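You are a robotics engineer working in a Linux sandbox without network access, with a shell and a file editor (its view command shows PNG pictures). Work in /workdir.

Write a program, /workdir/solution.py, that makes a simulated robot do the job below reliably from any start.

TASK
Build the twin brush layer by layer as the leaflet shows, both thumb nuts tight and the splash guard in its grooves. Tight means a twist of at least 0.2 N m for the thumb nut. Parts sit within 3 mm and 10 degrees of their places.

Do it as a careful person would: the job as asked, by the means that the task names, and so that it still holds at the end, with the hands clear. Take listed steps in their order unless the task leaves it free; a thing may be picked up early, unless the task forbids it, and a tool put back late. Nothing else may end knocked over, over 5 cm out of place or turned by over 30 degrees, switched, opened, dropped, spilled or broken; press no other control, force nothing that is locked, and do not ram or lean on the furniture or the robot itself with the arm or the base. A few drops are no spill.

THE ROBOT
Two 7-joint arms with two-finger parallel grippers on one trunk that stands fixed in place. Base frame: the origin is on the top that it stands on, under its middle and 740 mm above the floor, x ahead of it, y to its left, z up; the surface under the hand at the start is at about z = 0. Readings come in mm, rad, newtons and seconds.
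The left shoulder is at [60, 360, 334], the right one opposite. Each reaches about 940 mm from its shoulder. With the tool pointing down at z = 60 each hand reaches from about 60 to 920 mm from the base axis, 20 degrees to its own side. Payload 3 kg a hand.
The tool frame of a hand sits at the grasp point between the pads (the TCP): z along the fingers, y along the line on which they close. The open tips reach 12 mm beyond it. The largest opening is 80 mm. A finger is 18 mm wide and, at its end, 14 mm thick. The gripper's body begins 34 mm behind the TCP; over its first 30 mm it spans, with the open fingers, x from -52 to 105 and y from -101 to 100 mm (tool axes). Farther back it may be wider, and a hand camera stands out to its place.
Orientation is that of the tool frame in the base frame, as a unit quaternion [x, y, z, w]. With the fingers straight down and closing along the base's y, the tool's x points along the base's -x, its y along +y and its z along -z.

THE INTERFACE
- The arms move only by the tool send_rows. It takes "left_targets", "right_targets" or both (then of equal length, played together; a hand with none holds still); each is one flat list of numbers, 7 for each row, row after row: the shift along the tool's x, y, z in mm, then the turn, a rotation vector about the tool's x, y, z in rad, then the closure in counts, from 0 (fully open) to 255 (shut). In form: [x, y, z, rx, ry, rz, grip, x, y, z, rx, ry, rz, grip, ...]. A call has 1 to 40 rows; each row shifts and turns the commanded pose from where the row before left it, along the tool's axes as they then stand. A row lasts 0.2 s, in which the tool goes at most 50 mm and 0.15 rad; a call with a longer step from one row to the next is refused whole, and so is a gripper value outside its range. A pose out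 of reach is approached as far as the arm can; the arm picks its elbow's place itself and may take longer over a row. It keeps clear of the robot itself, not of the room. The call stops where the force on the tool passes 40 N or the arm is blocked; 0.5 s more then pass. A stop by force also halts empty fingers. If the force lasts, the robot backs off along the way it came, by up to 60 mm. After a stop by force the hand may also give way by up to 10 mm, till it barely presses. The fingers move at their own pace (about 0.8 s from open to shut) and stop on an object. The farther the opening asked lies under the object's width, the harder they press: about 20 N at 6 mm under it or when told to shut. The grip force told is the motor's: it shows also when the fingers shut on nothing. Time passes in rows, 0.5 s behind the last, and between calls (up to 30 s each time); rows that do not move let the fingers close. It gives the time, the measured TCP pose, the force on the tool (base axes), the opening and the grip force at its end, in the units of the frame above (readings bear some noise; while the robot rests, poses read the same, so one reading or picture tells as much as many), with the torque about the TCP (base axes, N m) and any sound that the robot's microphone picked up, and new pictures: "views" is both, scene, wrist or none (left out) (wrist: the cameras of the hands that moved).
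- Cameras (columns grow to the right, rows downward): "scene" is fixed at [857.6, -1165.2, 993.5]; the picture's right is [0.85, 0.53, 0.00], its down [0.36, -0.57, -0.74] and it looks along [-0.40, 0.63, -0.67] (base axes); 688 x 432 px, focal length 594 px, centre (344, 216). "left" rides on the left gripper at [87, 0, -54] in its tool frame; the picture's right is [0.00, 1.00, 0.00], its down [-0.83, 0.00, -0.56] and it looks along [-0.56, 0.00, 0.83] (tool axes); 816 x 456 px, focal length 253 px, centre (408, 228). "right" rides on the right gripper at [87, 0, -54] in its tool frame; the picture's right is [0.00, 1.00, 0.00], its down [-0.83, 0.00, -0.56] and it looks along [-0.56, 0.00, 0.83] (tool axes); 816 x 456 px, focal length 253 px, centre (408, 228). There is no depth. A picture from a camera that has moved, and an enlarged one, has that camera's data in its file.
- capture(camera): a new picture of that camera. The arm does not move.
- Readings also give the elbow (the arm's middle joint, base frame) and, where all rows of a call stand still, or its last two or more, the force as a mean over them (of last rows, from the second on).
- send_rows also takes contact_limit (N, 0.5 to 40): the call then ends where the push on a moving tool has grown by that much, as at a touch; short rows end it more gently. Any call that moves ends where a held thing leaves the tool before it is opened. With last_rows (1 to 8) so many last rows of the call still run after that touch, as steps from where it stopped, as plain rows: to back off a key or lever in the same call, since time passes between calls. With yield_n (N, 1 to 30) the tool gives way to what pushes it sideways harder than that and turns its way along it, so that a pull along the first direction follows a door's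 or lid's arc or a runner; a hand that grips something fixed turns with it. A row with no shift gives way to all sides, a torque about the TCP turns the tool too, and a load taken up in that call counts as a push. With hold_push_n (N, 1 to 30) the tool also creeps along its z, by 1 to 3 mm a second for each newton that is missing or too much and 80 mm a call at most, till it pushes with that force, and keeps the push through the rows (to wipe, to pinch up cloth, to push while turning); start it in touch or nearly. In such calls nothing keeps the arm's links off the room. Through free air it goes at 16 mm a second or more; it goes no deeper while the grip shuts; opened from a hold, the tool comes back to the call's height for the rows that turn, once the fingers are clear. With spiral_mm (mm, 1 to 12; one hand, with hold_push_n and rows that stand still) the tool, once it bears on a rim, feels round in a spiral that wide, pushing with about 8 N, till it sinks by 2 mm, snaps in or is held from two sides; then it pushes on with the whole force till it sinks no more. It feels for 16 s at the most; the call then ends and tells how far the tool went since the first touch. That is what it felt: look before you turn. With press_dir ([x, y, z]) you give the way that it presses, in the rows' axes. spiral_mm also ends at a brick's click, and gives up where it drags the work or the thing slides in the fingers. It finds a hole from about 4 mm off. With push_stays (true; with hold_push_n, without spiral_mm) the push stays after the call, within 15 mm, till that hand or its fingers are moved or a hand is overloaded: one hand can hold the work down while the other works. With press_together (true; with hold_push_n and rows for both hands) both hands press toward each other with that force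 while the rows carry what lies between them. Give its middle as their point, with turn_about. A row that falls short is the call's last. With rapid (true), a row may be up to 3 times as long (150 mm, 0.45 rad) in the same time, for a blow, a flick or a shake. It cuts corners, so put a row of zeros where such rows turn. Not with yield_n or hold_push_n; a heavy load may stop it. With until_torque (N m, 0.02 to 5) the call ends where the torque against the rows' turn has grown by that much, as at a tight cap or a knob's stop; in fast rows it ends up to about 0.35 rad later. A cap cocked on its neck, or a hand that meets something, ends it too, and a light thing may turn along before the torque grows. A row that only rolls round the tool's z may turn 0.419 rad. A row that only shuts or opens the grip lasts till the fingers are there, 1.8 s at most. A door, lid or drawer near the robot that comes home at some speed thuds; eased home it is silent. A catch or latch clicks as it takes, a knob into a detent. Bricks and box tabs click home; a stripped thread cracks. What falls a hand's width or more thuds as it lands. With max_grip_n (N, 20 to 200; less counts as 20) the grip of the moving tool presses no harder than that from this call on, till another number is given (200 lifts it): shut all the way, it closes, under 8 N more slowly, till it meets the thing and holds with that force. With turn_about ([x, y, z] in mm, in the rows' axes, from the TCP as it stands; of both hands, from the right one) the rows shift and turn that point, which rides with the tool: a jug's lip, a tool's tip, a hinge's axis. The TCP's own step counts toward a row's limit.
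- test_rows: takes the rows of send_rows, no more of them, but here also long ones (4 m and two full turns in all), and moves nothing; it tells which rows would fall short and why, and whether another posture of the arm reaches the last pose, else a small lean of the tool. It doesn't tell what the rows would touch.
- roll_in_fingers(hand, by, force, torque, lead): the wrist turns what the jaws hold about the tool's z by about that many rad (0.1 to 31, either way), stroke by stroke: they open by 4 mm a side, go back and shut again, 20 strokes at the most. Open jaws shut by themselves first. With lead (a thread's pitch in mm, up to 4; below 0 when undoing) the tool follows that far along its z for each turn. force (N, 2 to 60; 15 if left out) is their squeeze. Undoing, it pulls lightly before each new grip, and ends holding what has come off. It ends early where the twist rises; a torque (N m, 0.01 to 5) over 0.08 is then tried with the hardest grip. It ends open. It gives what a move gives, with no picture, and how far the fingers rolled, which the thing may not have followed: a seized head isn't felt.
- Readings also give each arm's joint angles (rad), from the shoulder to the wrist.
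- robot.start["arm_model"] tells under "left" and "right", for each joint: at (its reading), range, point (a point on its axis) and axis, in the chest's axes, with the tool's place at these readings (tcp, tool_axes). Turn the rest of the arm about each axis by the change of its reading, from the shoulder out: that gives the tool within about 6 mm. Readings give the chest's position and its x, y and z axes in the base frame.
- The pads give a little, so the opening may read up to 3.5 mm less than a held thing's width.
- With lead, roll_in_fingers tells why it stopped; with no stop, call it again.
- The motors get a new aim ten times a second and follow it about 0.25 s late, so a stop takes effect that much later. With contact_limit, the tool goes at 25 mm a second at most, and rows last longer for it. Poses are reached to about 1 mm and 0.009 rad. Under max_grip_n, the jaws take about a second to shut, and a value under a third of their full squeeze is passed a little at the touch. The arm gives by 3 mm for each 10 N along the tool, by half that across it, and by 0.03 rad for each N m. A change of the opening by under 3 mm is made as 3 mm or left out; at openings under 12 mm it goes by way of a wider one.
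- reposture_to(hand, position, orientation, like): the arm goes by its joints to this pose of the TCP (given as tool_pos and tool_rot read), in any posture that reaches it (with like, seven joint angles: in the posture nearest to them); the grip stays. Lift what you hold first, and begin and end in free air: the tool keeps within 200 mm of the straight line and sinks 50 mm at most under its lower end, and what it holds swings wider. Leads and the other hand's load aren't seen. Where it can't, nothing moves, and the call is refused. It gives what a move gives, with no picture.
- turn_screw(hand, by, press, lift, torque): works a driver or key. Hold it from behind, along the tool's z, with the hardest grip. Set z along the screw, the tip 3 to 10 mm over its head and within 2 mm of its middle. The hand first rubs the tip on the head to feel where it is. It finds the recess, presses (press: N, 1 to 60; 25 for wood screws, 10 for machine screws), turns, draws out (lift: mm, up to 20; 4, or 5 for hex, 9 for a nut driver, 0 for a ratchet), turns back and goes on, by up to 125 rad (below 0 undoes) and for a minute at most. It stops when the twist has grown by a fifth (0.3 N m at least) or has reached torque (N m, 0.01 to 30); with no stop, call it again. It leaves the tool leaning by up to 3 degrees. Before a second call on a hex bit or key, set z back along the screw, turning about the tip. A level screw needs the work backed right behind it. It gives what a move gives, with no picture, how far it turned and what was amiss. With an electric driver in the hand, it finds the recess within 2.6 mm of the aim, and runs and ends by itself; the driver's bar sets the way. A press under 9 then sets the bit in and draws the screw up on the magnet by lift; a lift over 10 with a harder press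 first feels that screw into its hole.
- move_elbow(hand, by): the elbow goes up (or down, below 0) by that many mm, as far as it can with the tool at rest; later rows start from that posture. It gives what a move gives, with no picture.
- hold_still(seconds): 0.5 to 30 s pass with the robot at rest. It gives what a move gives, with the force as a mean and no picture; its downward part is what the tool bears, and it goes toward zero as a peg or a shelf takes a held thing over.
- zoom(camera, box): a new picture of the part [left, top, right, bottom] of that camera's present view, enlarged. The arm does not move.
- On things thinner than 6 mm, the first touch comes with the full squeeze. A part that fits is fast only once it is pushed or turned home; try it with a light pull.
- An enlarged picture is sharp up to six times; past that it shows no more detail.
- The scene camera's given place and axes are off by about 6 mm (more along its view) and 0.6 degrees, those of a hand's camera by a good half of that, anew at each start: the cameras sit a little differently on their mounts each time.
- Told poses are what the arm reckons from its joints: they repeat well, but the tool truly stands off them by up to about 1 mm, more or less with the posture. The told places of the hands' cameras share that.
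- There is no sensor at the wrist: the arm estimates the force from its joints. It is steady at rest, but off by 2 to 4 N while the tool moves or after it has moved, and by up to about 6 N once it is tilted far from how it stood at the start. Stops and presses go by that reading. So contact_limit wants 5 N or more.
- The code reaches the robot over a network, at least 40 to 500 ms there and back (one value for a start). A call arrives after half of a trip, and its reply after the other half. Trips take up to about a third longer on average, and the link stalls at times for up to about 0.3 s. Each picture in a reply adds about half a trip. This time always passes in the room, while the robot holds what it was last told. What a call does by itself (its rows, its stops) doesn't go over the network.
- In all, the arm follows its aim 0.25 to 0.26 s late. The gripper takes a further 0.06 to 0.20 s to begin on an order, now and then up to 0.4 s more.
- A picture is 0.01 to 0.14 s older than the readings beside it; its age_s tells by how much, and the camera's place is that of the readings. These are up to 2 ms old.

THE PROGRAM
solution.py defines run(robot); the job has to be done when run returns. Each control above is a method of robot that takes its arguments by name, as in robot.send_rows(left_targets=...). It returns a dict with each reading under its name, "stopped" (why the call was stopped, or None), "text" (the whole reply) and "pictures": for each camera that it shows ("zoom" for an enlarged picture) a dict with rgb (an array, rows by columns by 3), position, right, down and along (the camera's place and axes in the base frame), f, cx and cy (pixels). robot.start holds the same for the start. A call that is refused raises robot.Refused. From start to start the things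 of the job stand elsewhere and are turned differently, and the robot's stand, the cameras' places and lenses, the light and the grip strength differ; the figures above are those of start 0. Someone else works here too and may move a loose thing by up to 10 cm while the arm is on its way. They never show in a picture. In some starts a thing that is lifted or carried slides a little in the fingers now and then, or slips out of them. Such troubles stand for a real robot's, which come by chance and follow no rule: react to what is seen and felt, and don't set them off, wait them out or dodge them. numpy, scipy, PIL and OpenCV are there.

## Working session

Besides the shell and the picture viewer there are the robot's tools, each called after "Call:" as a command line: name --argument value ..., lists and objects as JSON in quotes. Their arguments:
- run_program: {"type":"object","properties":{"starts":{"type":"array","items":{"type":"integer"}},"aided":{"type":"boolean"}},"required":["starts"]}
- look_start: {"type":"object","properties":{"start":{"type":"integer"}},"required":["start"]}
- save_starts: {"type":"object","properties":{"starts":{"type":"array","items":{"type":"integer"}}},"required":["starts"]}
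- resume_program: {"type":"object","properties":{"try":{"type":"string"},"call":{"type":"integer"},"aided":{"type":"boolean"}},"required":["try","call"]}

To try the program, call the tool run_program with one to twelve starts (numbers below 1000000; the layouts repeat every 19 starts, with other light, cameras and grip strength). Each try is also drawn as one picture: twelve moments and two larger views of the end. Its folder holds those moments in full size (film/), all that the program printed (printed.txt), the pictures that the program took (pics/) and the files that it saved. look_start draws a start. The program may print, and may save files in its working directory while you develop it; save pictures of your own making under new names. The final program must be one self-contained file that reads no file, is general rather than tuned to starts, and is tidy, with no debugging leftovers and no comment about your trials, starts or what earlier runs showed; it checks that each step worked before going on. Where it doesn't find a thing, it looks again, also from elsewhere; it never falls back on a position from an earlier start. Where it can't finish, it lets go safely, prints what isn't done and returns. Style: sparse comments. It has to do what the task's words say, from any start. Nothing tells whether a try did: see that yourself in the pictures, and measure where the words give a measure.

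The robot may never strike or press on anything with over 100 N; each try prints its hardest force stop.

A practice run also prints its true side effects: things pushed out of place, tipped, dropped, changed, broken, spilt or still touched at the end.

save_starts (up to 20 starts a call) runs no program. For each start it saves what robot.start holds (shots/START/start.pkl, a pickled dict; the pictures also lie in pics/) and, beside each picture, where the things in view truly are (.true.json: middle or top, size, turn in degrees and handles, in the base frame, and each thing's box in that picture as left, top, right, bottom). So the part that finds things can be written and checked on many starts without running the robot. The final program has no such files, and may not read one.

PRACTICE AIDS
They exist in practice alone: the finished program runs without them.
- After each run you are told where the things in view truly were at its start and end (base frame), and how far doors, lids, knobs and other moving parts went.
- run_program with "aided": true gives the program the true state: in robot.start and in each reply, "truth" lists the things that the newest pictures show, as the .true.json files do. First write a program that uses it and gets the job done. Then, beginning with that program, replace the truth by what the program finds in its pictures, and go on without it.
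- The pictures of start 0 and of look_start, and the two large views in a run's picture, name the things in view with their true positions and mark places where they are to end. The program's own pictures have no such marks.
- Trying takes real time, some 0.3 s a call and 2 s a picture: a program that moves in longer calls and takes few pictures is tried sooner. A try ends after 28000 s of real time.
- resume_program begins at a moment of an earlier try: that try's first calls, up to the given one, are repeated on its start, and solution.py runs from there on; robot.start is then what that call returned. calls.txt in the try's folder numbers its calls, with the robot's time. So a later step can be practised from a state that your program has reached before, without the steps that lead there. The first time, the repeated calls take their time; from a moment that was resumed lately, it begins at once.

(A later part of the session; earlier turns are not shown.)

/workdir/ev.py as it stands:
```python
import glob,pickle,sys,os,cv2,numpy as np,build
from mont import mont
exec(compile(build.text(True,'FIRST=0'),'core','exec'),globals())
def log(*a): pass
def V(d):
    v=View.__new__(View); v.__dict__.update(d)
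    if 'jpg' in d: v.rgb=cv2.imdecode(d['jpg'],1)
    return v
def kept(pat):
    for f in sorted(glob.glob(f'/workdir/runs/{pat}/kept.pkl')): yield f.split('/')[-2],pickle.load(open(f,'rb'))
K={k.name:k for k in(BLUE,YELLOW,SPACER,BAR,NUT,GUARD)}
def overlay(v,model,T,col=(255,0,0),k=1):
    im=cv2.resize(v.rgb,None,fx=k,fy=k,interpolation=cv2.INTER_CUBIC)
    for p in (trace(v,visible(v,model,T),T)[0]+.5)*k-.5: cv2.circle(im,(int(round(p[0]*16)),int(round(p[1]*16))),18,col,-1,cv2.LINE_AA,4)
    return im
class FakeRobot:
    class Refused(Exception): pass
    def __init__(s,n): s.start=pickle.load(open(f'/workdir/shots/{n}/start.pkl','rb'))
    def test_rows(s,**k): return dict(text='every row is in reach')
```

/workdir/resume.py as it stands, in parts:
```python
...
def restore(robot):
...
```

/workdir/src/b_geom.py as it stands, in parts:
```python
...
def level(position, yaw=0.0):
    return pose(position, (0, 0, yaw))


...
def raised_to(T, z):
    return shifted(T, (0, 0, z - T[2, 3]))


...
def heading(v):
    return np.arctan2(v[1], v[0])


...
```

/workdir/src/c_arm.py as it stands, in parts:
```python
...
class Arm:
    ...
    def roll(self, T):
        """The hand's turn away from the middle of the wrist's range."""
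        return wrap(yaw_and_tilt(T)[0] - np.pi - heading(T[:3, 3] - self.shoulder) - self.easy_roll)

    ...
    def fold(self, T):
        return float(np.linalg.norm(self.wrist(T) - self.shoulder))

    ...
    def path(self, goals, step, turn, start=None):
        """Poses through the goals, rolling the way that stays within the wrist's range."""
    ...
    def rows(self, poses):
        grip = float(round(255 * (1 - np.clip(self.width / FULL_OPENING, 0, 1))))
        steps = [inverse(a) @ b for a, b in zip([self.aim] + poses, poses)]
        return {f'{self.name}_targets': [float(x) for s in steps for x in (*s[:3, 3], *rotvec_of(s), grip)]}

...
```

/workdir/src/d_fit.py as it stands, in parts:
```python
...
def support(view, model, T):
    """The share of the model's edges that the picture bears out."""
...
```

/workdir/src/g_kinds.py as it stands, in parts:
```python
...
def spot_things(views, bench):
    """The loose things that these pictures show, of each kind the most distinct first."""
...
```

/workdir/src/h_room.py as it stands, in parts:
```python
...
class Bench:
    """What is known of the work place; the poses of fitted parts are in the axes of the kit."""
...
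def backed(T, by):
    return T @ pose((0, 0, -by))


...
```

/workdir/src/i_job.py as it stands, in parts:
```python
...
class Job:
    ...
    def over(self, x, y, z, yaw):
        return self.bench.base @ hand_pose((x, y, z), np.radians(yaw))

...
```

View /workdir/runs/023_start1/film.png

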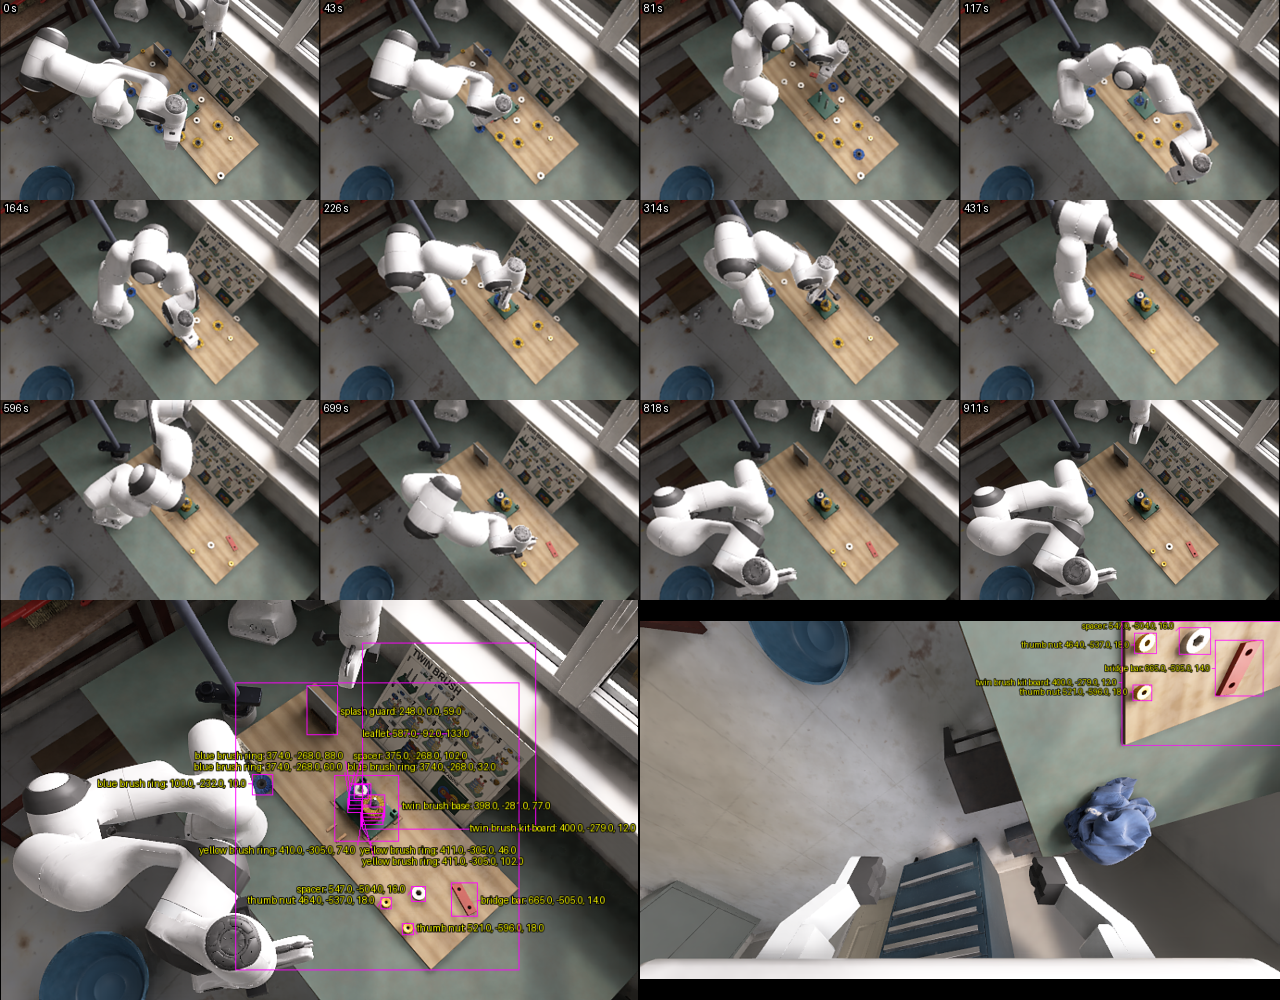

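```bash
cd /workdir && cat resume.py; ls x; sed -n 440,480p runs/023_start25/calls.txt | tr '\n' ';'; echo; sed -n '86,106p;204,212p' runs/023_start21/log.txt | cut -c1-300
```

```text
"""python3 resume.py RUN STATE_INDEX|call=N script.py -> dev solution that goes on from a saved state"""
import sys,pickle,base64,zlib,numpy as np,build,os
def slim(start):
    s={k:v for k,v in start.items() if k not in('pictures','truth','text')}
    s['pictures']={n:{k:(v.shape if k=='rgb' else v) for k,v in p.items()} for n,p in start['pictures'].items()}
    return s
def write(state,script):
    blob=base64.b64encode(zlib.compress(pickle.dumps(state))).decode()
    extra=f'''
import base64 as _b, zlib as _z
_S=_pickle.loads(_z.decompress(_b.b64decode("{blob}")))
def restore(robot):
    K={{k.name:k for k in(BLUE,YELLOW,SPACER,BAR,NUT,GUARD)}}
    now=robot.start; s=dict(_S['start']); s['pictures']={{n:{{**p,'rgb':np.zeros(p['rgb'],np.uint8)}} for n,p in s['pictures'].items()}}
    robot=Counting(robot,s); J=Job(robot)
    if 'right_tool_pos' not in now: now=robot.hold_still(seconds=0.5)
    J.right.shared['readings']=now
    for arm in(J.right,J.left): arm.aim=arm.pose
    J.right.mount=_S['mount']; J.right.width=_S['width']
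    th=lambda t:Thing(K[t[0]],t[1])
    J.bench.base=_S['base']; J.bench.loose=[th(t) for t in _S['loose']]; J.bench.fitted=list(PARTS[:_S['fitted']])
    J.held=th(_S['held']) if _S['held'] else None; J.taken_from=_S.get('taken_from')
    return J
'''
    open('/workdir/solution.py','w').write(build.text(True,extra+open(script).read()))
if __name__=='__main__':
    run,idx,script=sys.argv[1:4]
    S=pickle.load(open(f'/workdir/runs/{run}/states.pkl','rb'))
    if idx=='list':
        for k,s in enumerate(S): print(k,s['call'],s['tag'])
    else:
        s=S[int(idx)]; print('resume at call',s['call'],s['tag']); write(s,script)
nut1.py
nut2.py
nut3.py
nut4.py
nut5.py
440 576.8 s zoom;441 577.9 s send_rows;442 580.0 s send_rows;443 581.1 s send_rows;444 582.2 s send_rows;445 582.7 s test_rows;446 582.9 s test_rows;447 583.1 s test_rows;448 583.3 s test_rows;449 583.5 s test_rows;450 583.6 s test_rows;451 583.8 s test_rows;452 584.0 s test_rows;453 584.2 s test_rows;454 584.4 s test_rows;455 584.5 s test_rows;456 584.7 s test_rows;457 584.9 s test_rows;458 585.1 s test_rows;459 585.4 s test_rows;460 585.6 s test_rows;461 585.9 s test_rows;462 586.0 s test_rows;463 586.2 s test_rows;464 586.5 s test_rows;465 586.6 s test_rows;466 586.9 s test_rows;467 587.0 s test_rows;468 587.2 s test_rows;469 587.4 s test_rows;470 587.6 s test_rows;471 587.7 s test_rows;472 587.9 s test_rows;473 588.1 s test_rows;474 588.3 s test_rows;475 588.5 s test_rows;476 588.7 s test_rows;477 588.8 s test_rows;478 589.0 s test_rows;479 589.2 s test_rows;480 589.4 s test_rows;
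on base spacer 0.64 [-0.0 -0.4 1.2]
base 3 0.76 [-0.5 0.1] -45.64
STATE 6 STEP spacer [-26.   0.  74.] call 175 t 215.80
examine spacer 0.77 [316.1 95.3 16.3] 0.00
grasp [316.1 95.3 23.3] roll 40.63 tilt 0.00 rel 0.00 fold 446.66 room 4.61
NOT ARRIVED [[316.0, 95.0, 93.0], [316.0, 95.0, 61.0]] [315.5 93.9 74.3] time: 222.8
left_tool_pos: [280.5, 260.4, 419.8]
left_tool_rot: [0.21, 0.978, 0.0, 0.0]
left_ft_force: [-0.2, 0.6, 0.3]
left_torque: [-0.1, -0.08, 0.02]
left_opening: 80.0
left_finger_force: 0.1
left_joint angles: [0.637, -1.065, -0.138, 2.667, -0.12, 1.534, 0.152]
left_elbow: [-123.9, 509.8, 559.0]
TROUBLE the right arm did not get where it was sent 222.80
guard fits [0.26, 0.4, 0.59]
survey [('blu', 465, -117, 16), ('blu', 222, -352, 7), ('yel', 478, -407, 16), ('yel', 425, -470, 14), ('bri', 555, -509, 20), ('thu', 731, -484, 18), ('thu', 186, 77, 18), ('spa', 527, -183, 16), ('spa', 614, -246, 16), ('spa', 40, -203, 7), ('spa', 669, -746, 7), ('spl', 286, 35, 59)]
examine spacer 0.15 [682.3 -748.9 7.1] 0.00
TROUBLE the spacer is no longer where it was seen 252.10
guard fits [0.24, 0.39, 0.65]
survey [('blu', 465, -117, 16), ('blu', 221, -351, 7), ('yel', 478, -407, 16), ('yel', 425, -470, 14), ('bri', 555, -510, 20), ('thu', 733, -482, 18), ('thu', 185, 75, 18), ('spa', 527, -183, 16), ('spa', 615, -248, 16), ('spa', 40, -203, 7), ('spa', -10, 22, 7), ('spl', 286, 35, 59)]
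   stage 116.00 [-0.0 -0.4 116.3] [0.1 0.1 0.0] [-0.5 -0.3 -0.4] True
on base blue ring 0.74 [-0.3 -0.3 0.1]
base 3 0.84 [-0.2 -0.4] -45.72
STATE 13 STEP spacer [ 26.   0. 116.] call 420 t 485.90
TROUBLE the spacer cannot be gripped where it lies 485.90
guard fits [0.3, 0.46, 0.57]
survey [('bri', 555, -509, 20), ('thu', 735, -483, 18), ('thu', 183, 77, 18), ('spa', 315, 96, 16), ('spl', 286, 36, 59)]
examine spacer 0.86 [316.0 95.3 16.4] 0.00
grasp [316.0 95.3 23.4] roll 119.36 tilt 0.00 rel 0.00 fold 446.64 room 2.07
```

```bash
cd /workdir && sed -n '4,14p;168,186p' runs/023_start31/log.txt | cut -c1-300; echo ======22; sed -n '138,160p;208,245p' runs/023_start22/log.txt | cut -c1-250 | grep -v "^   stage"
```

```text
MAKE ROOM bridge bar [355.8 -322.7 20.5]
examine bridge bar 0.77 [356.4 -321.0 20.7] 3.10
examine bridge bar 0.78 [356.5 -321.5 20.3] 1.06
examine bridge bar 0.67 [356.6 -320.4 21.7] 1.40
grasp [342.8 -334.6 31.7] roll -94.83 tilt 1.40 rel -0.00 fold 221.68 room 2.69
STOPPED [0.2 -0.4 -36.0] [0.5 0.0 -0.5] None
TROUBLE the fingers met something on their way to the bridge bar 68.90
guard fits [0.26, 0.29, 0.65]
survey [('blu', 340, -136, 16), ('blu', 231, -82, 16), ('blu', 121, -210, 7), ('blu', 211, -261, 13), ('yel', 245, -380, 7), ('yel', 408, -488, 7), ('yel', 539, -328, 16), ('bri', 358, -323, 20), ('thu', 164, -21, 18), ('thu', 676, -525, 18), ('spa', 595, -403, 16), ('spa', 568, -225, 16), ('spa', 2
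MAKE ROOM bridge bar [357.5 -322.9 20.5]
examine bridge bar 0.74 [356.3 -320.9 20.7] 3.06
base 3 0.71 [0.6 -0.0] -44.76
STATE 11 STEP yellow ring [ 26.   0. 102.] call 358 t 482.50
examine yellow ring 0.76 [244.4 -379.0 8.4] 0.00
grasp [244.4 -379.0 18.1] roll -39.13 tilt 25.00 rel 25.00 fold 213.37 room 4.73
gripped 56.50 [40.2]
NOT ARRIVED [[245.0, -379.0, 30.0], [269.0, -379.0, 83.0]] [244.9 -379.2 22.2] time: 495.2
left_tool_pos: [280.2, 260.1, 419.8]
left_tool_rot: [0.211, 0.978, -0.001, -0.001]
left_ft_force: [0.2, 2.1, -1.1]
left_torque: [-0.21, 0.02, 0.1]
left_opening: 80.1
left_finger_force: 0.0
left_joint angles: [0.52, -1.054, -0.063, 2.669, -0.051, 1.527, 0.066]
left_elbow: [-141.1, 481.1, 
TROUBLE the right arm did not get where it was sent 495.20
in hand yellow ring 0.81 [-4.1 0.3 9.0] change [-0.7 0.3 -0.3] [-0.4 -0.1 0.0]
put down [634.2 -434.0 9.0] [0.5 0.1 1.8] [0.5 0.2 0.2]
guard fits [0.25, 0.41, 0.65]
survey [('blu', 211, -262, 13), ('yel', 634, -434, 16), ('bri', 557, -508, 20), ('thu', 162, -22, 18), ('thu', 676, -526, 18), ('spa', 284, 91, 16), ('spl', 282, 34, 59)]
======22
base 3 0.85 [-0.2 0.3] -44.99
STATE 9 STEP spacer [26.  0. 88.] call 279 t 444.70
examine spacer 0.80 [101.4 -55.5 15.8] 0.00
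grasp [101.4 -55.5 22.8] roll 18.98 tilt 0.00 rel -0.00 fold 242.85 room 3.04
STOPPED [-0.9 -1.2 -8.9] [1.6 -0.8 -0.1] stopped in row 7 (right hand): the arm was blocked (arm near the robot's body); the commanded pose is now the measured one
TROUBLE the fingers met something on their way to the spacer 461.40
guard fits [0.36, 0.41, 0.74]
survey [('blu', 213, -288, 10), ('yel', 376, -444, 10), ('bri', 502, -446, 20), ('thu', 178, 67, 18), ('thu', 721, -416, 18), ('spa', 497, -150, 16), ('spa', 319, 76, 16), ('spa', 676, -739, 7), ('spl', 283, 34, 59)]
examine spacer 0.23 [680.2 -746.8 5.2] 22.28
TROUBLE the spacer is no longer where it was seen 499.60
guard fits [0.34, 0.37, 0.74]
survey [('blu', 213, -288, 10), ('yel', 376, -444, 10), ('bri', 500, -447, 20), ('thu', 176, 69, 18), ('thu', 719, -418, 18), ('spa', 497, -150, 16), ('spa', 320, 77, 16), ('spa', -22, -13, 7), ('spl', 283, 34, 59)]
examine spacer 0.83 [494.8 -151.2 16.0] 0.00
grasp [494.8 -151.2 25.0] roll 8.08 tilt 16.00 rel 16.00 fold 442.06 room 4.20
gripped 33.70 [27.3]
in hand spacer 0.76 [-1.9 0.1 8.6] change [-0.1 0.1 0.1] [0.1 -0.2 -0.4]
on base spacer 0.78 [-0.1 0.2 0.1]
on base blue ring 0.76 [-0.0 -0.4 -0.1]
base 3 0.87 [0.2 0.1] -45.12
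STATE 13 STEP spacer [ 26.   0. 116.] call 448 t 727.70
TROUBLE the spacer cannot be gripped where it lies 727.70
guard fits [0.33, 0.41, 0.75]
survey [('bri', 500, -445, 20), ('thu', 176, 70, 18), ('thu', 719, -416, 18), ('spa', 102, -54, 16), ('spl', 283, 35, 59)]
examine spacer 0.82 [101.9 -55.4 15.9] 0.00
grasp [101.9 -55.4 22.9] roll 30.31 tilt 0.00 rel -0.00 fold 242.89 room 3.08
STOPPED [-0.4 -0.8 -8.3] [0.7 -0.4 0.9] stopped in row 7 (right hand): the arm was blocked (arm near the robot's body); the commanded pose is now the measured one
TROUBLE the fingers met something on their way to the spacer 773.70
guard fits [0.32, 0.34, 0.68]
survey [('bri', 498, -447, 20), ('thu', 177, 69, 18), ('thu', 719, -416, 18), ('spa', -15, 16, 7), ('spl', 283, 34, 59)]
TROUBLE the spacer cannot be gripped where it lies 801.00
guard fits [0.37, 0.4, 0.74]
survey [('bri', 500, -448, 20), ('thu', 178, 67, 18), ('thu', 722, -419, 18), ('spa', 675, -740, 7), ('spl', 284, 34, 59)]
examine spacer 0.24 [680.1 -745.5 5.6] 19.06
TROUBLE the spacer is no longer where it was seen 848.90
guard fits [0.32, 0.37, 0.74]
survey [('bri', 501, -447, 20), ('thu', 176, 67, 18), ('thu', 720, -417, 18), ('spa', -14, 17, 7), ('spl', 283, 34, 59)]
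TROUBLE the spacer cannot be gripped where it lies 874.40
guard fits [0.33, 0.34, 0.75]
survey [('bri', 498, -447, 20), ('thu', 177, 69, 18), ('thu', 720, -417, 18), ('spa', 103, -55, 16), ('spl', 283, 35, 59)]
calibrated [-0.5 2.1 3.4] [0.2 0.1 0.1] [428.0 -251.1] -44.83
examine spacer 0.88 [101.7 -55.0 16.2] 0.00
grasp [101.7 -55.0 25.2] roll 50.52 tilt 16.00 rel 16.00 fold 398.46 room 2.61
gripped 33.80 [26.7]
in hand spacer 0.75 [-3.1 -0.1 7.9] change [-0.4 -0.1 -0.2] [-0.4 -0.1 0.0]
put down [403.9 -71.0 9.0] [0.5 -0.1 0.3] [-0.3 2.9 1.3]
examine spacer 0.84 [402.1 -71.5 15.7] 0.00
grasp [402.1 -71.5 22.8] roll -6.41 tilt 0.00 rel -0.00 fold 374.27 room 4.33
gripped 34.00 [27.2]
in hand spacer 0.78 [-0.3 0.0 6.6] change [-0.3 0.0 -0.7] [0.2 -0.3 0.2]
```

```bash
cd /workdir && grep -E " 2(1[5-9]|2[0-5])\.[0-9] s" runs/023_start21/calls.txt | tr '\n' ';'; echo; grep -E " 49[0-7]\.[0-9] s" runs/023_start31/calls.txt | tr '\n' ';'; echo; cat > solution.py <<'E'
def run(robot):
    print(robot.start['text'][:1800])
    robot.capture(camera='scene'); robot.capture(camera='right')
    r=robot.start['arm_model']['right'] if 'arm_model' in robot.start else None
    print(r and r['range'])
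E
head -3 runs/023_start21/printed.txt
```

```text
173 215.8 s send_rows;174 215.9 s zoom;175 216.1 s zoom;176 217.4 s test_rows;177 220.6 s send_rows;178 220.7 s zoom;179 221.4 s test_rows;180 222.8 s send_rows;181 224.8 s send_rows;
363 490.5 s send_rows;364 492.8 s send_rows;365 494.2 s send_rows;366 495.2 s send_rows;367 496.7 s send_rows;
Trouble: the right arm did not get where it was sent.
Trouble: the spacer is no longer where it was seen.
Trouble: the spacer cannot be gripped where it lies.
```

Call:
resume_program --try "023_start21" --call 180 --aided true

```text
start 21: the program ran to its end; ended at 223 s after 2 calls; force stops 1, the hardest at 40 N; side effects: tr guard is still touched; picture: runs/024_start21/film.png
truly, at the start (base frame, mm): blue brush ring middle [189.0, -160.0, 16.0], turned -111.0 degrees; spacer middle [596.0, -405.0, 16.0], turned -45.0 degrees; yellow brush ring middle [477.0, -407.0, 16.0], turned -34.0 degrees; spacer middle [525.0, -181.0, 16.0], turned -103.0 degrees; blue brush ring middle [463.0, -115.0, 16.0], turned -118.0 degrees; spacer middle [612.0, -243.0, 16.0], turned -39.0 degrees; yellow brush ring middle [550.0, -349.0, 16.0], turned -162.0 degrees; spacer middle [315.0, 95.0, 16.0], turned -20.0 degrees; blue brush ring middle [221.0, -353.0, 7.0], turned -112.0 degrees; spacer middle [633.0, -322.0, 16.0], turned 23.0 degrees; yellow brush ring middle [425.0, -468.0, 15.0], turned -140.0 degrees; blue brush ring middle [257.0, -95.0, 16.0], turned -166.0 degrees; spacer middle [660.0, -604.0, 16.0], turned -58.0 degrees; bridge bar middle [357.0, -322.0, 21.0], turned -45.0 degrees; splash guard middle [283.0, 35.0, 59.0], turned -45.0 degrees; thumb nut middle [185.0, 76.0, 18.0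], turned -141.0 degrees
truly, at the end (base frame, mm): blue brush ring middle [409.0, -233.0, 60.0], turned -44.0 degrees; spacer middle [410.0, -232.0, 46.0], turned -46.0 degrees; yellow brush ring middle [477.0, -407.0, 16.0], turned -34.0 degrees; spacer middle [525.0, -181.0, 16.0], turned -103.0 degrees; blue brush ring middle [463.0, -115.0, 16.0], turned -118.0 degrees; spacer middle [612.0, -243.0, 16.0], turned -39.0 degrees; yellow brush ring middle [446.0, -269.0, 46.0], turned -165.0 degrees; spacer middle [315.0, 95.0, 16.0], turned -20.0 degrees; blue brush ring middle [221.0, -353.0, 7.0], turned -112.0 degrees; spacer middle [446.0, -270.0, 60.0], turned 75.0 degrees; yellow brush ring middle [425.0, -469.0, 14.0], turned -140.0 degrees; spacer middle [40.0, -208.0, 7.0], turned -115.0 degrees; blue brush ring middle [409.0, -233.0, 32.0], turned 134.0 degrees; spacer middle [446.0, -269.0, 32.0], turned 14.0 degrees; bridge bar middle [556.0, -511.0, 14.0], turned -60.0 degrees; splash guard middle [283.0, 35.0, 59.0], turned -45.0 degrees
time: 222.8
left_tool_pos: [280.3, 260.5, 419.9]
left_tool_rot: [0.21, 0.978, 0.0, 0.0]
left_ft_force: [-0.2, 0.6, 0.3]
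left_torque: [-0.1, -0.08, 0.02]
left_opening: 80.0
left_finger_force: 0.1
left_joint angles: [0.637, -1.065, -0.138, 2.667, -0.12, 1.534, 0.152]
left_elbow: [-124.1, 509.9, 558.9]
right_tool_pos: [315.5, 93.8, 74.3]
right_tool_rot: [0.958, -0.288, -0.002, 0.003]
right_ft_force: [-1.2, 1.1, 3.5]
right_torque: [-0.26, -0.02, 0.22]
right_opening: 47.7
right_finger_force: 0.0
right_joint angles: [0.326, 0.515, 0.674, 2.278, -0.632, 0.545, -1.059]
right_elbow: [244.1, -243.0, 577.1]
right joints allow a turn about the tool's z of: [4.189, -2.793]
chest position: [-0.2, -0.0, 333.9]
chest axes: [[1.0, 0.0, 0.0], [0.0, 1.0, 0.0], [0.0, 0.0, 1.0]]
stops so far: 1, the hardest at 40 N
stopped in row 3 (right hand): the force on the tool passed its limit at 40 N (the readings are from after the stop); the commanded pose is now the measured one
[[-2.86234, 2.86234], [-1.72788, 1.72788], [-2.86234, 2.86234], [0.10472, 3.03687], [-2.86234, 2.86234], [-0.57596, 3.12414], [-3.64774, 2.07694]]
```

Call:
resume_program --try "023_start31" --call 366 --aided true

```text
start 31: the program ran to its end; ended at 496 s after 2 calls; force stops 0; side effects: tr ring5 is still touched; picture: runs/025_start31/film.png
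truly, at the start (base frame, mm): blue brush ring middle [214.0, -260.0, 14.0], turned -10.0 degrees; spacer middle [596.0, -405.0, 16.0], turned -45.0 degrees; yellow brush ring middle [408.0, -488.0, 7.0], turned -127.0 degrees; spacer middle [475.0, -101.0, 16.0], turned 70.0 degrees; blue brush ring middle [339.0, -134.0, 16.0], turned -23.0 degrees; spacer middle [568.0, -224.0, 16.0], turned 47.0 degrees; yellow brush ring middle [539.0, -329.0, 16.0], turned -47.0 degrees; spacer middle [285.0, 93.0, 16.0], turned 45.0 degrees; blue brush ring middle [119.0, -207.0, 7.0], turned -56.0 degrees; spacer middle [519.0, -142.0, 16.0], turned 23.0 degrees; yellow brush ring middle [246.0, -379.0, 7.0], turned -36.0 degrees; spacer middle [284.0, -209.0, 16.0], turned 122.0 degrees; blue brush ring middle [231.0, -80.0, 16.0], turned -81.0 degrees; spacer middle [503.0, -649.0, 7.0], turned -59.0 degrees; bridge bar middle [357.0, -322.0, 21.0], turned -45.0 degrees; splash guard middle [283.0, 35.0, 59.0], turned -45.0 degrees
truly, at the end (base frame, mm): blue brush ring middle [214.0, -260.0, 14.0], turned -10.0 degrees; spacer middle [446.0, -270.0, 32.0], turned -45.0 degrees; yellow brush ring middle [447.0, -269.0, 74.0], turned -43.0 degrees; spacer middle [409.0, -233.0, 74.0], turned 15.0 degrees; blue brush ring middle [409.0, -233.0, 32.0], turned -45.0 degrees; spacer middle [446.0, -269.0, 60.0], turned 15.0 degrees; yellow brush ring middle [446.0, -270.0, 46.0], turned -45.0 degrees; spacer middle [285.0, 93.0, 16.0], turned 45.0 degrees; blue brush ring middle [409.0, -233.0, 88.0], turned -45.0 degrees; spacer middle [446.0, -270.0, 88.0], turned 75.0 degrees; yellow brush ring middle [246.0, -380.0, 11.0], turned -36.0 degrees; spacer middle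 [409.0, -233.0, 102.0], turned -165.0 degrees; blue brush ring middle [410.0, -233.0, 60.0], turned -105.0 degrees; bridge bar middle [559.0, -510.0, 14.0], turned -61.0 degrees; splash guard middle [283.0, 35.0, 59.0], turned -45.0 degrees; thumb nut middle [165.0, -19.0, 18.0], turned -79.0 degrees
time: 495.2
left_tool_pos: [280.1, 260.1, 419.4]
left_tool_rot: [0.21, 0.978, -0.002, -0.001]
left_ft_force: [0.2, 2.1, -1.1]
left_torque: [-0.21, 0.02, 0.1]
left_opening: 80.1
left_finger_force: 0.0
left_joint angles: [0.52, -1.054, -0.063, 2.669, -0.051, 1.527, 0.066]
left_elbow: [-141.0, 481.0, 561.8]
right_tool_pos: [244.7, -379.3, 22.4]
right_tool_rot: [-0.001, 0.977, 0.0, -0.215]
right_ft_force: [1.4, -1.1, -1.0]
right_torque: [-0.04, 0.14, 0.13]
right_opening: 56.3
right_finger_force: 39.7
right_joint angles: [-0.508, 0.161, 0.323, 3.032, -0.323, 0.405, 0.147]
right_elbow: [184.0, -399.0, 633.2]
right hand out of reach, approached as far as the arm can: row 1 (row 1: joint 4 at its end (1 is at the shoulder); short by 8.0 mm and 0.0 rad)
right joints allow a turn about the tool's z of: [1.92, -2.094]
chest position: [-0.2, 0.0, 333.9]
chest axes: [[1.0, 0.0, 0.0], [0.0, 1.0, 0.0], [0.0, 0.0, 1.0]]
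[[-2.86234, 2.86234], [-1.72788, 1.72788], [-2.86234, 2.86234], [0.10472, 3.03687], [-2.86234, 2.86234], [-0.57596, 3.12414], [-3.64774, 2.07694]]
```

```bash
cd /workdir && sed -n 1,3p runs/023_start21/log.txt; cat runs/023_start31/printed.txt | head; ls runs/024_start21/pics; grep -h "guard fits" runs/023_start*/log.txt | sed 's/.*, //' | tr -d ']' | sort -n | tr '\n' ' '; for s in 0 1 4 21 22 25 28 29 30 31 32 35; do sed -n 2p runs/023_start$s/log.txt; done
```

```text
calibrated [-0.4 5.5 3.8] [0.2 0.0 0.0] [428.4 -251.4] -45.71
guard fits [0.45, 0.55, 0.55]
survey [('blu', 258, -94, 16), ('blu', 465, -117, 16), ('blu', 189, -158, 16), ('blu', 222, -352, 7), ('yel', 550, -350, 16), ('yel', 477, -408, 16), ('yel', 426, -469, 15), ('bri', 357, -322, 20), ('thu', 735, -483, 18), ('thu', 185, 76, 18), ('spa', 599, -406, 16), ('spa', 634, -325, 16), ('spa', 614, -247, 16), ('spa', 525, -185, 16), ('spa', 663, -606, 16), ('spa', 315, 97, 16), ('spa', 39, -204, 7), ('spl', 522, -173, 59)]
Trouble: the fingers met something on their way to the bridge bar.
Trouble: the right arm did not get where it was sent.
The twin brush is built.
211_scene.json
211_scene.png
212_right.json
212_right.png
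0.54 0.55 0.57 0.59 0.61 0.61 0.62 0.62 0.63 0.65 0.65 0.65 0.65 0.65 0.65 0.66 0.66 0.68 0.68 0.7 0.7 0.7 0.71 0.71 0.71 0.73 0.74 0.74 0.74 0.74 0.74 0.75 0.75 0.75 0.76 0.76 0.77 0.78 0.79 guard fits [0.36, 0.38, 0.76]
guard fits [0.31, 0.33, 0.65]
guard fits [0.37, 0.46, 0.78]
guard fits [0.45, 0.55, 0.55]
guard fits [0.37, 0.46, 0.71]
guard fits [0.32, 0.33, 0.65]
guard fits [0.32, 0.39, 0.74]
guard fits [0.36, 0.4, 0.7]
guard fits [0.3, 0.32, 0.62]
guard fits [0.31, 0.34, 0.68]
guard fits [0.33, 0.36, 0.61]
guard fits [0.38, 0.46, 0.73]
```

```bash
cd /workdir && cat src/e_see.py src/d_fit.py && cat mont.py
```

```text
# ---------------------------------------------------------------- spotting things by colour

class Plan:
    """A picture redrawn as seen from straight above, on a lattice of points."""

    def __init__(self, view, points):
        self.step = gap(points[0, 0], points[0, 1])
        self.seen = view.shows(points, 0)
        self.steep = self.seen & (unit(points - view.eye)[..., 2] < -0.55)
        rgb = cv2.remap(np.float32(view.rgb), np.float32(view.project(points)), None, cv2.INTER_LINEAR,
                        borderMode=cv2.BORDER_REPLICATE)
        self.r, self.g, self.b = np.log(rgb + 6).transpose(2, 0, 1)

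    def offsets(self, radius):
        count = int(radius / self.step)
        return np.mgrid[-count:count + 1, -count:count + 1] * self.step

    def mean(self, values, mask):
        kernel = np.float32(mask) / np.sum(mask)
        return cv2.filter2D(np.float32(values * self.seen), -1, kernel, borderType=cv2.BORDER_CONSTANT)

    def around(self, values, inner, outer):
        r = np.hypot(*self.offsets(outer))
        return self.mean(values, (r >= inner) & (r <= outer))

    def excess(self, values, width):
        """By how much each patch that is narrower than width stands out from its surroundings."""
        return cv2.morphologyEx(values, cv2.MORPH_TOPHAT, np.uint8(np.hypot(*self.offsets(width / 2)) <= width / 2))

    def likeness(self, kind):
        r, g, b, around = self.r, self.g, self.b, self.around
        yellow = ramp(self.excess(np.maximum(g - b, 0.2), 34), 0.15, 0.45) * ramp(r - g, 0.75, 0.55)
        if kind == 'base':
            return around(ramp(np.minimum(g - r, 3 * (g - b) + 0.4), 0.1, 0.6), 0, 50)
        if kind in ('blue ring', 'yellow ring'):
            colour = yellow if kind == 'yellow ring' else ramp(b - r, 0.35, 0.8)
            return around(colour, 16, 26) - around(colour, 36, 44) - 0.6 * around(colour, 0, 11)
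        if kind == 'thumb nut':
            return around(yellow, 5, 11) - 2 * around(yellow, 22, 32)
        if kind == 'bridge bar':
            return 2.3 * around(ramp(r - g - np.maximum(g - b, 0), 0.2, 0.5), 0, 42)
        if kind == 'spacer':
            white = ramp(self.excess(b, 30), 0.1, 0.45) * ramp(np.abs(b - r), 0.8, 0.5)
            return around(white, 9, 16) - around(white, 22, 28) - 0.3 * around(white, 0, 5)
        ridge, (y, x) = ramp(self.excess(b, 12), 0.03, 0.25), self.offsets(64)
        strips = [(np.abs(x * np.sin(a) - y * np.cos(a)) < 1.8) & (np.hypot(x, y) < 64) for a in np.radians(np.arange(0, 180, 4))]
        return np.max([self.mean(ridge, strip) for strip in strips], 0) - around(ridge, 0, 64)


def lattice(across, along, z, step):
    u, v = np.meshgrid(np.arange(*across, step), np.arange(*along, step))
    return np.dstack([u, v, np.full(u.shape, float(z))])


def peaks(points, score, least, apart):
    """The places where the score is highest, best first."""
    score, found = score.copy(), []
    while score.max() > least:
        found.append(points[np.unravel_index(score.argmax(), score.shape)])
        score[np.linalg.norm(points - found[-1], axis=2) < apart] = -np.inf
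    return found


# ---------------------------------------------------------------- fitting outlines to pictures
# A model is a function of the eye's place (in the thing's axes) that gives rows [point, tangent] of its visible edges.

def line(a, b, step=2.0):
    a, b = np.array(a, float), np.array(b, float)
    count = max(2, int(round(np.linalg.norm(b - a) / step)))
    k = 0.08 + 0.84 * (np.arange(count)[:, None] + 0.5) / count
    return np.c_[a + k * (b - a), np.tile(unit(b - a), (count, 1))]


def polygon(corners, step=2.0):
    return np.vstack([line(a, b, step) for a, b in zip(corners, np.roll(corners, -1, 0))])


def rectangle(x0, x1, y0, y1, z, step=3.0):
    return polygon(np.array([(x0, y0, z), (x1, y0, z), (x1, y1, z), (x0, y1, z)]), step)


def circle(radius, z, count=48, x=0.0):
    p = ring_points(1.0, 0.0, count)
    return np.c_[p * radius + (x, 0, z), np.cross(UP, p)]


def block(half, eye, step):
    """The edges of a box that the eye sees."""
    rows = []
    for axis in range(3):
        for signs in itertools.product((-1, 1), repeat=2):
            middle, reach = np.insert(signs, axis, 0) * half, np.eye(3)[axis] * half
            if np.any(np.sign(middle) * eye > half):
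                rows.append(line(middle - reach, middle + reach, min(step, half[axis] / 2)))
    return np.vstack(rows)


def facing(rim, eye):
    """Those rows of a level, anticlockwise rim whose outer wall faces the eye."""
    return np.sum(np.cross(rim[:, 3:], UP) * (eye - rim[:, :3]), 1) > 0


def flanks(radius, bottom, top, eye, x=0.0, step=2.0):
    """The two outlines of an upright cylinder."""
    towards = eye - (x, 0, 0)
    spread = np.arccos(min(1.0, radius / max(np.hypot(*towards[:2]), 1e-6)))
    if spread < 0.5:
        return np.zeros((0, 6))
    feet = [np.array([x + radius * np.cos(a), radius * np.sin(a), 0]) for a in heading(towards) + np.array([spread, -spread])]
    return np.vstack([line(p + bottom * UP, p + top * UP, step) for p in feet])


def beside_pole(edges, eye, x, radius, bottom, top):
    """Those rows that an upright pole at (x, 0) does not hide."""
    ray = eye - edges[:, :3]
    offset = (x, 0) - edges[:, :2]
    k = np.sum(offset * ray[:, :2], 1) / np.maximum(np.sum(ray[:, :2] ** 2, 1), 1e-6)
    k = np.clip(k, np.maximum((bottom - edges[:, 2]) / ray[:, 2], 0), np.maximum((top - edges[:, 2]) / ray[:, 2], 0))
    return (np.linalg.norm(k[:, None] * ray[:, :2] - offset, axis=1) > radius) | (edges[:, 2] > top)


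def trace(view, edges, T):
    """Pixels and picture normals of edges placed by T."""
    points = apply(T, edges[:, :3])
    px = view.project(points)
    along = unit(view.project(points + 0.3 * edges[:, 3:] @ T[:3, :3].T) - px)
    return px, np.c_[-along[:, 1], along[:, 0]]


def visible(view, model, T):
    edges = model(apply(inverse(T), view.eye))
    return edges[view.shows(apply(T, edges[:, :3]))]


def pixels_per_mm(view, T):
    return view.f / max(float(view.depth(T[:3, 3])), 20.0)


def toned(view):
    if not hasattr(view, 'toned'):
        view.toned = cv2.GaussianBlur(np.sqrt(view.rgb.astype(np.float32) + 4), (0, 0), 1.0)
    return view.toned


def edge_maps(view, shrink, bins=12):
    """For each direction, how clearly an edge with that normal lies at or near each pixel."""
    small = cv2.resize(toned(view), None, fx=1 / shrink, fy=1 / shrink, interpolation=cv2.INTER_AREA)
    gx, gy = (cv2.Sobel(small, cv2.CV_32F, *d, scale=1 / 8) for d in ((1, 0), (0, 1)))
    xx, xy, yy = (np.sum(a * b, 2) for a, b in ((gx, gx), (gx, gy), (gy, gy)))
    size = np.sqrt(xx + yy)
    clear = size / (size + 0.35) * (size > 0.75 * cv2.dilate(size, np.ones((3, 3), np.uint8)))
    angle = 0.5 * np.arctan2(2 * xy, xx - yy)
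    maps = [clear * np.abs(np.cos(angle - k * np.pi / bins)) ** 12 for k in range(bins)]
    maps = [cv2.GaussianBlur(cv2.dilate(m, np.ones((2, 2), np.uint8)), (0, 0), 0.9) for m in maps]
    return np.stack(maps)


def search(views, model, guesses, shifts, keep, grain=0.7):
    """The best few of the guessed poses, each tried at all the shifts."""
    scores = np.zeros((len(guesses), len(shifts)))
    for view in views:
        shrink = max(1.0, grain * pixels_per_mm(view, guesses[0]))
        maps = np.pad(edge_maps(view, shrink), ((0, 0), (1, 1), (1, 1)))
        bins, height, width = maps.shape
        for score, T in zip(scores, guesses):
            edges = model(apply(inverse(T), view.eye))
            edges = edges[np.linspace(0, len(edges) - 1, min(len(edges), 140)).astype(int)]
            direction = np.round(heading(trace(view, edges, T)[1].T) * bins / np.pi).astype(int) % bins
            px = (view.project(apply(T, edges[:, :3]) + shifts[:, None]) + 0.5) / shrink + 1.25
            x, y = np.clip(px, 0, (width - 1, height - 1)).astype(int).transpose(2, 0, 1)
            score += maps[direction, y, x].mean(1)
    return [shifted(guesses[k], shifts[scores[k].argmax()]) for k in np.argsort(-scores.max(1))[:keep]]


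def match(view, edges, T, reach):
    """For each edge row the nearest strong picture edge within reach (px): place, normal, weight."""
    px, normal = trace(view, edges, T)
    steps = np.arange(-np.ceil(reach) - 2, np.ceil(reach) + 3)
    profile = 0
    for side in (-2, 0, 2):
        at = (px + side * normal[:, ::-1] * (1, -1))[:, None] + steps[:, None] * normal[:, None]
        profile = profile + cv2.remap(toned(view), at.astype(np.float32), None, cv2.INTER_LINEAR,
                                      borderMode=cv2.BORDER_REPLICATE) / 3
    slope = np.linalg.norm(profile[:, 2:] - profile[:, :-2], axis=2) / 2
    before, here, after = slope[:, :-2], slope[:, 1:-1], slope[:, 2:]
    worth = (here >= before) * (here > after) * here / (here + 0.5) * np.exp(-0.5 * (steps[2:-2] / (0.8 * reach)) ** 2)
    at = (np.arange(len(px)), worth.argmax(1))
    bend = np.minimum(before[at] - 2 * here[at] + after[at], -1e-6)
    offset = steps[2:-2][at[1]] + np.clip(0.5 * (before[at] - after[at]) / bend, -0.5, 0.5)
    weight = (worth[at] > 0) * here[at] ** 2 / (here[at] ** 2 + 0.2 ** 2)
    return px + offset[:, None] * normal, normal, weight


def support(view, model, T):
    """The share of the model's edges that the picture bears out."""
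    edges = visible(view, model, T)
    if len(edges) < 12:
        return 0.0
    tolerance = max(1.0, 0.15 * pixels_per_mm(view, T))
    target, normal, weight = match(view, edges, T, 2 * tolerance)
    miss = np.sum((trace(view, edges, T)[0] - target) * normal, 1)
    whole = len(model(apply(inverse(T), view.eye)))
    return float(np.sum(weight * np.exp(-0.5 * (miss / tolerance) ** 2)) / max(len(edges), 0.7 * whole))


def refine(views, model, T, reaches=(1.6, 1.0, 0.6, 0.4, 0.3), free=(0, 1, 2, 3, 4, 5)):
    """Pulls the model onto the picture edges; reaches in mm, free among its own shifts and turns."""
    free = list(free)
    for reach in reaches:
        rows, misses = [], []
        for view in views:
            edges = visible(view, model, T)
            if len(edges) < 12:
                continue
            pixels = max(2.0, reach * pixels_per_mm(view, T))
            target, normal, weight = match(view, edges, T, pixels)
            miss = np.sum((target - trace(view, edges, T)[0]) * normal, 1)
            weight = np.sqrt(weight / (1 + (miss / (0.35 * pixels)) ** 2))
            q = (apply(T, edges[:, :3]) - view.eye) @ view.camera[:3, :3]
            pull = np.c_[normal, -np.sum(normal * q[:, :2], 1) / q[:, 2]] * view.f / q[:, 2:]
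            pull = pull @ view.camera[:3, :3].T @ T[:3, :3]
            rows.append(np.c_[pull, np.cross(edges[:, :3], pull)][:, free] * weight[:, None])
            misses.append(miss * weight)
        if not rows:
            break
        J, miss = np.vstack(rows), np.concatenate(misses)
        change = np.zeros(6)
        change[free] = np.linalg.solve(J.T @ J + np.diag(np.repeat([0.1, 40.0], 3)[free]), J.T @ miss)
        T = T @ pose(change[:3], change[3:])
    return T


def best_fit(views, model, guesses, shifts, keep=3, grain=0.7, free=(0, 1, 2, 3, 4, 5)):
    """The pose that the pictures bear out best, and how well."""
    reaches = (2.5 * grain, 1.6 * grain, 1.0, 0.6, 0.4, 0.3)
    fits = [refine(views, model, T, reaches, free) for T in search(views, model, guesses, shifts, keep, grain)]
    return max(((T, np.mean([support(view, model, T) for view in views])) for T in fits), key=lambda fit: fit[1])


import sys
from PIL import Image, ImageDraw
def mont(paths, out, cols=2, scale=1.0, labels=None):
    ims=[Image.open(p).convert('RGB') if isinstance(p,str) else (p if isinstance(p,Image.Image) else Image.fromarray(p)) for p in paths]
    ims=[i.resize((int(i.width*scale),int(i.height*scale)),Image.LANCZOS) for i in ims]
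    w=max(i.width for i in ims);h=max(i.height for i in ims)
    rows=(len(ims)+cols-1)//cols
    M=Image.new('RGB',(w*cols,h*rows))
    for k,i in enumerate(ims):
        M.paste(i,((k%cols)*w,(k//cols)*h))
        t=labels[k] if labels else (paths[k] if isinstance(paths[k],str) else str(k))
        ImageDraw.Draw(M).text(((k%cols)*w+3,(k//cols)*h+3),str(t)[-40:],fill=(255,255,0))
    M.save(out)
if __name__=='__main__':
    mont(sys.argv[4:],sys.argv[1],int(sys.argv[2]),float(sys.argv[3]))
```

```bash
cd /workdir && cat > s.py <<'E'
from ev import *
for name,ks in kept('023_start21'):
    k=[k for k in ks if k['tag']=='survey'][0]
    views=[V(v) for v in k['views']]
    T=level((283,35,59),np.radians(-45))
    ims=[]
    bench=Bench(k['base'],[],[],[])
    th=spot_things(views,bench)
    G=th[-1].pose
    print(G[:3,3],np.degrees(heading(G[:3,0])))
    for v in views:
        im=overlay(v,guard_model,T); v2=V(dict(v.__dict__)); v2.rgb=im
        ims.append(overlay(v2,guard_model,G,(0,255,0)))
        print(support(v,guard_model,T),support(v,guard_model,G))
    im=np.vstack([np.hstack(ims[:2]),np.hstack(ims[2:4])])
    cv2.imwrite('v/a.png',im[...,::-1])
E
python3 s.py
```

```text
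[285.95402128  35.37991418  59.        ] 134.70333420671054
0.0 0.0
0.0 0.0
0.3933921763811655 0.5657019730918635
0.49406270356637766 0.529700789502193
```

View /workdir/v/a.png

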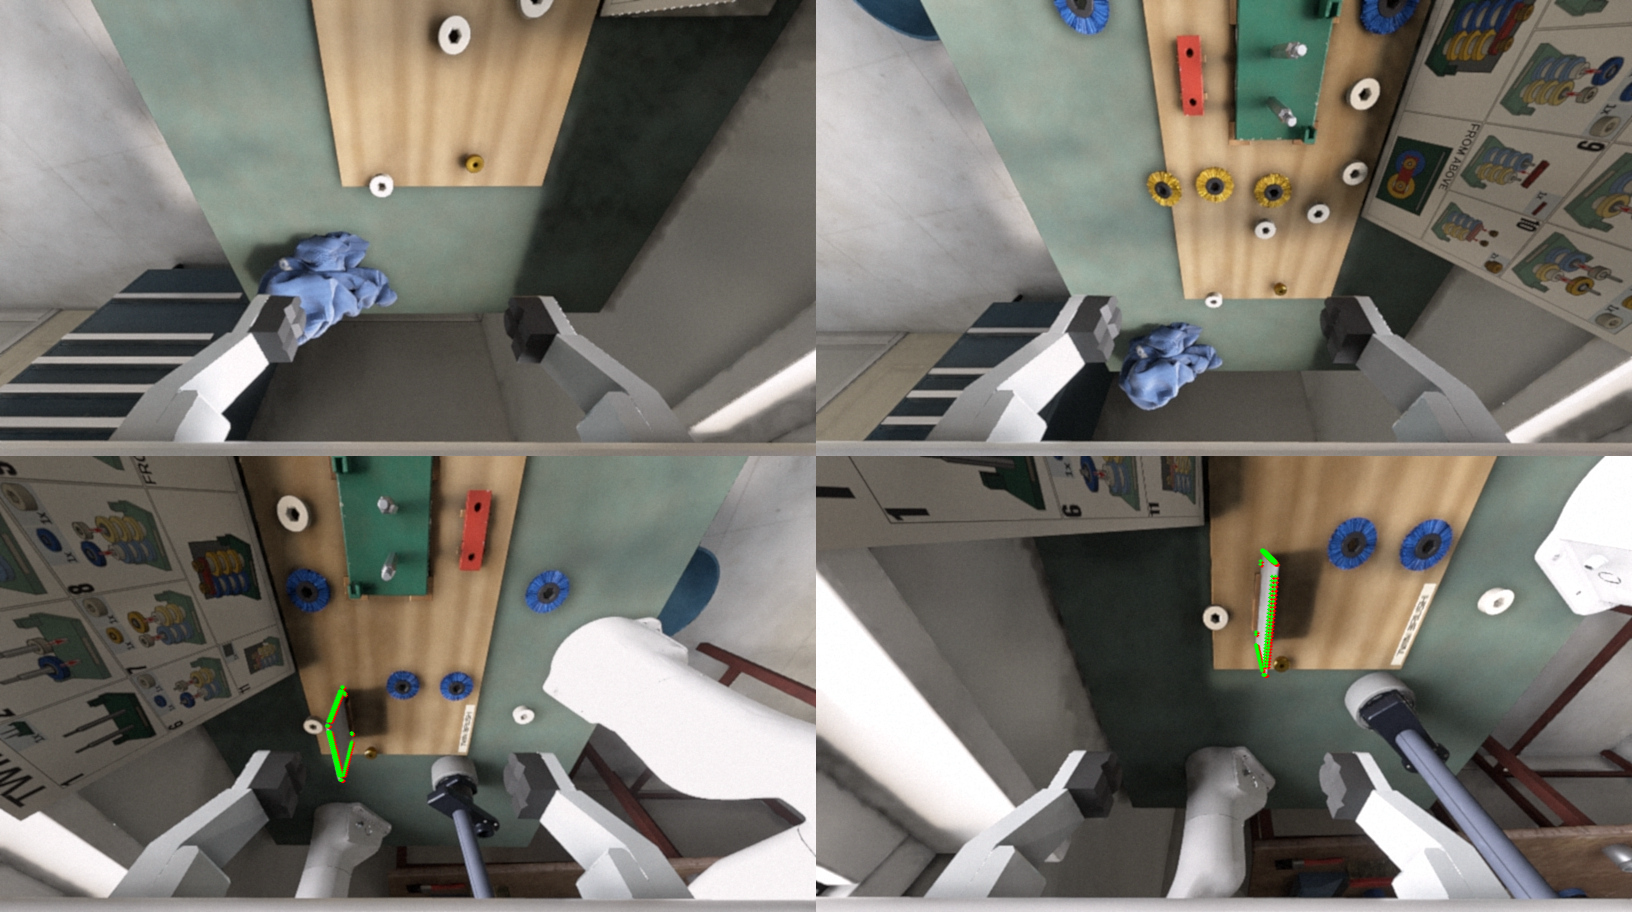

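```bash
cd /workdir && cat > x/r1.py <<'E'
def run(robot):
    print(robot.start['text'][300:1500])
    J=restore(robot); arm=J.right
    J.robot.capture(camera='scene')
    print('roll',np.degrees(arm.roll(arm.aim)),'fold',arm.fold(arm.aim))
    for name,g in (('up',[raised_to(arm.aim,200)]),('hub',[raised_to(arm.aim,200),J.hub]),('back',[backed(arm.aim,50)]),('look',[raised_to(arm.aim,200),J.over(330,-40,330,180)])):
        r=J.robot.test_rows(**arm.rows(arm.path(g,400,0.7)))
        print(name,r['text'][:600])
E
python3 resume.py 023_start25 13 x/r1.py
```

```text
resume at call 423 STEP spacer [ 26.   0. 116.]
```

Call:
resume_program --try "023_start25" --call 444 --aided true

```text
start 25: the program ran to its end; ended at 583 s after 5 calls; force stops 0; side effects: none; picture: runs/026_start25/film.png
truly, at the start (base frame, mm): blue brush ring middle [301.0, -369.0, 10.0], turned -74.0 degrees; spacer middle [617.0, -404.0, 16.0], turned 179.0 degrees; yellow brush ring middle [427.0, -390.0, 16.0], turned -50.0 degrees; spacer middle [546.0, -170.0, 16.0], turned 39.0 degrees; blue brush ring middle [339.0, -134.0, 16.0], turned -23.0 degrees; spacer middle [624.0, -240.0, 16.0], turned -134.0 degrees; yellow brush ring middle [544.0, -339.0, 16.0], turned -12.0 degrees; spacer middle [303.0, -40.0, 16.0], turned 19.0 degrees; blue brush ring middle [205.0, -134.0, 16.0], turned -1.0 degrees; spacer middle [653.0, -355.0, 16.0], turned -46.0 degrees; yellow brush ring middle [512.0, -564.0, 13.0], turned 99.0 degrees; spacer middle [92.0, -148.0, 12.0], turned 129.0 degrees; blue brush ring middle [144.0, 36.0, 16.0], turned 8.0 degrees; spacer middle [632.0, -583.0, 16.0], turned -20.0 degrees; bridge bar middle [357.0, -322.0, 21.0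], turned -45.0 degrees; splash guard middle [283.0, 35.0, 59.0], turned -45.0 degrees
truly, at the end (base frame, mm): blue brush ring middle [409.0, -232.0, 60.0], turned -45.0 degrees; spacer middle [446.0, -270.0, 60.0], turned -165.0 degrees; yellow brush ring middle [446.0, -269.0, 46.0], turned 15.0 degrees; spacer middle [446.0, -270.0, 88.0], turned 75.0 degrees; blue brush ring middle [409.0, -232.0, 32.0], turned -45.0 degrees; spacer middle [409.0, -233.0, 74.0], turned -104.0 degrees; yellow brush ring middle [446.0, -269.0, 74.0], turned 15.0 degrees; spacer middle [507.0, -493.0, 16.0], turned -56.0 degrees; blue brush ring middle [409.0, -232.0, 116.0], turned 15.0 degrees; spacer middle [446.0, -270.0, 32.0], turned -45.0 degrees; yellow brush ring middle [446.0, -269.0, 102.0], turned -165.0 degrees; blue brush ring middle [409.0, -232.0, 88.0], turned -46.0 degrees; spacer middle [409.0, -232.0, 46.0], turned 15.0 degrees; bridge bar middle [734.0, -435.0, 14.0], turned -60.0 degrees; splash guard middle [283.0, 35.0, 59.0], turned -45.0 degrees; thumb nut middle [249.0, 0.0, 18.0], turned 106.0 degrees
4.0, 560.1]
right_tool_pos: [487.5, -481.7, 92.3]
right_tool_rot: [0.256, 0.951, -0.046, 0.17]
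right_ft_force: [-0.5, 0.1, -1.3]
right_torque: [0.09, -0.21, 0.15]
right_opening: 44.9
right_finger_force: 0.0
right_joint angles: [2.431, -0.403, -2.429, 2.499, 1.545, -0.408, -1.171]
right_elbow: [233.1, -438.1, 600.0]
right joints allow a turn about the tool's z of: [3.316, -2.443]
chest position: [-0.1, 0.0, 333.9]
chest axes: [[1.0, 0.0, 0.0], [0.0, 1.0, 0.0], [0.0, 0.0, 1.0]]
roll -59.24578246825387 fold 302.28780174081055
up every row is in reach
hub right hand would fall short: row 3, 4 (row 3: joint 1, 3, 5, 6 at its end (1 is at the shoulder); short by 80.0 mm and 0.541 rad; another posture of the arm reaches the last pose)
back every row is in reach
look right hand would fall short: row 2 (row 2: joint 6 at its end (1 is at the shoulder); short by 179.0 mm and 0.401 rad; another posture of the arm reaches the last pose)
```

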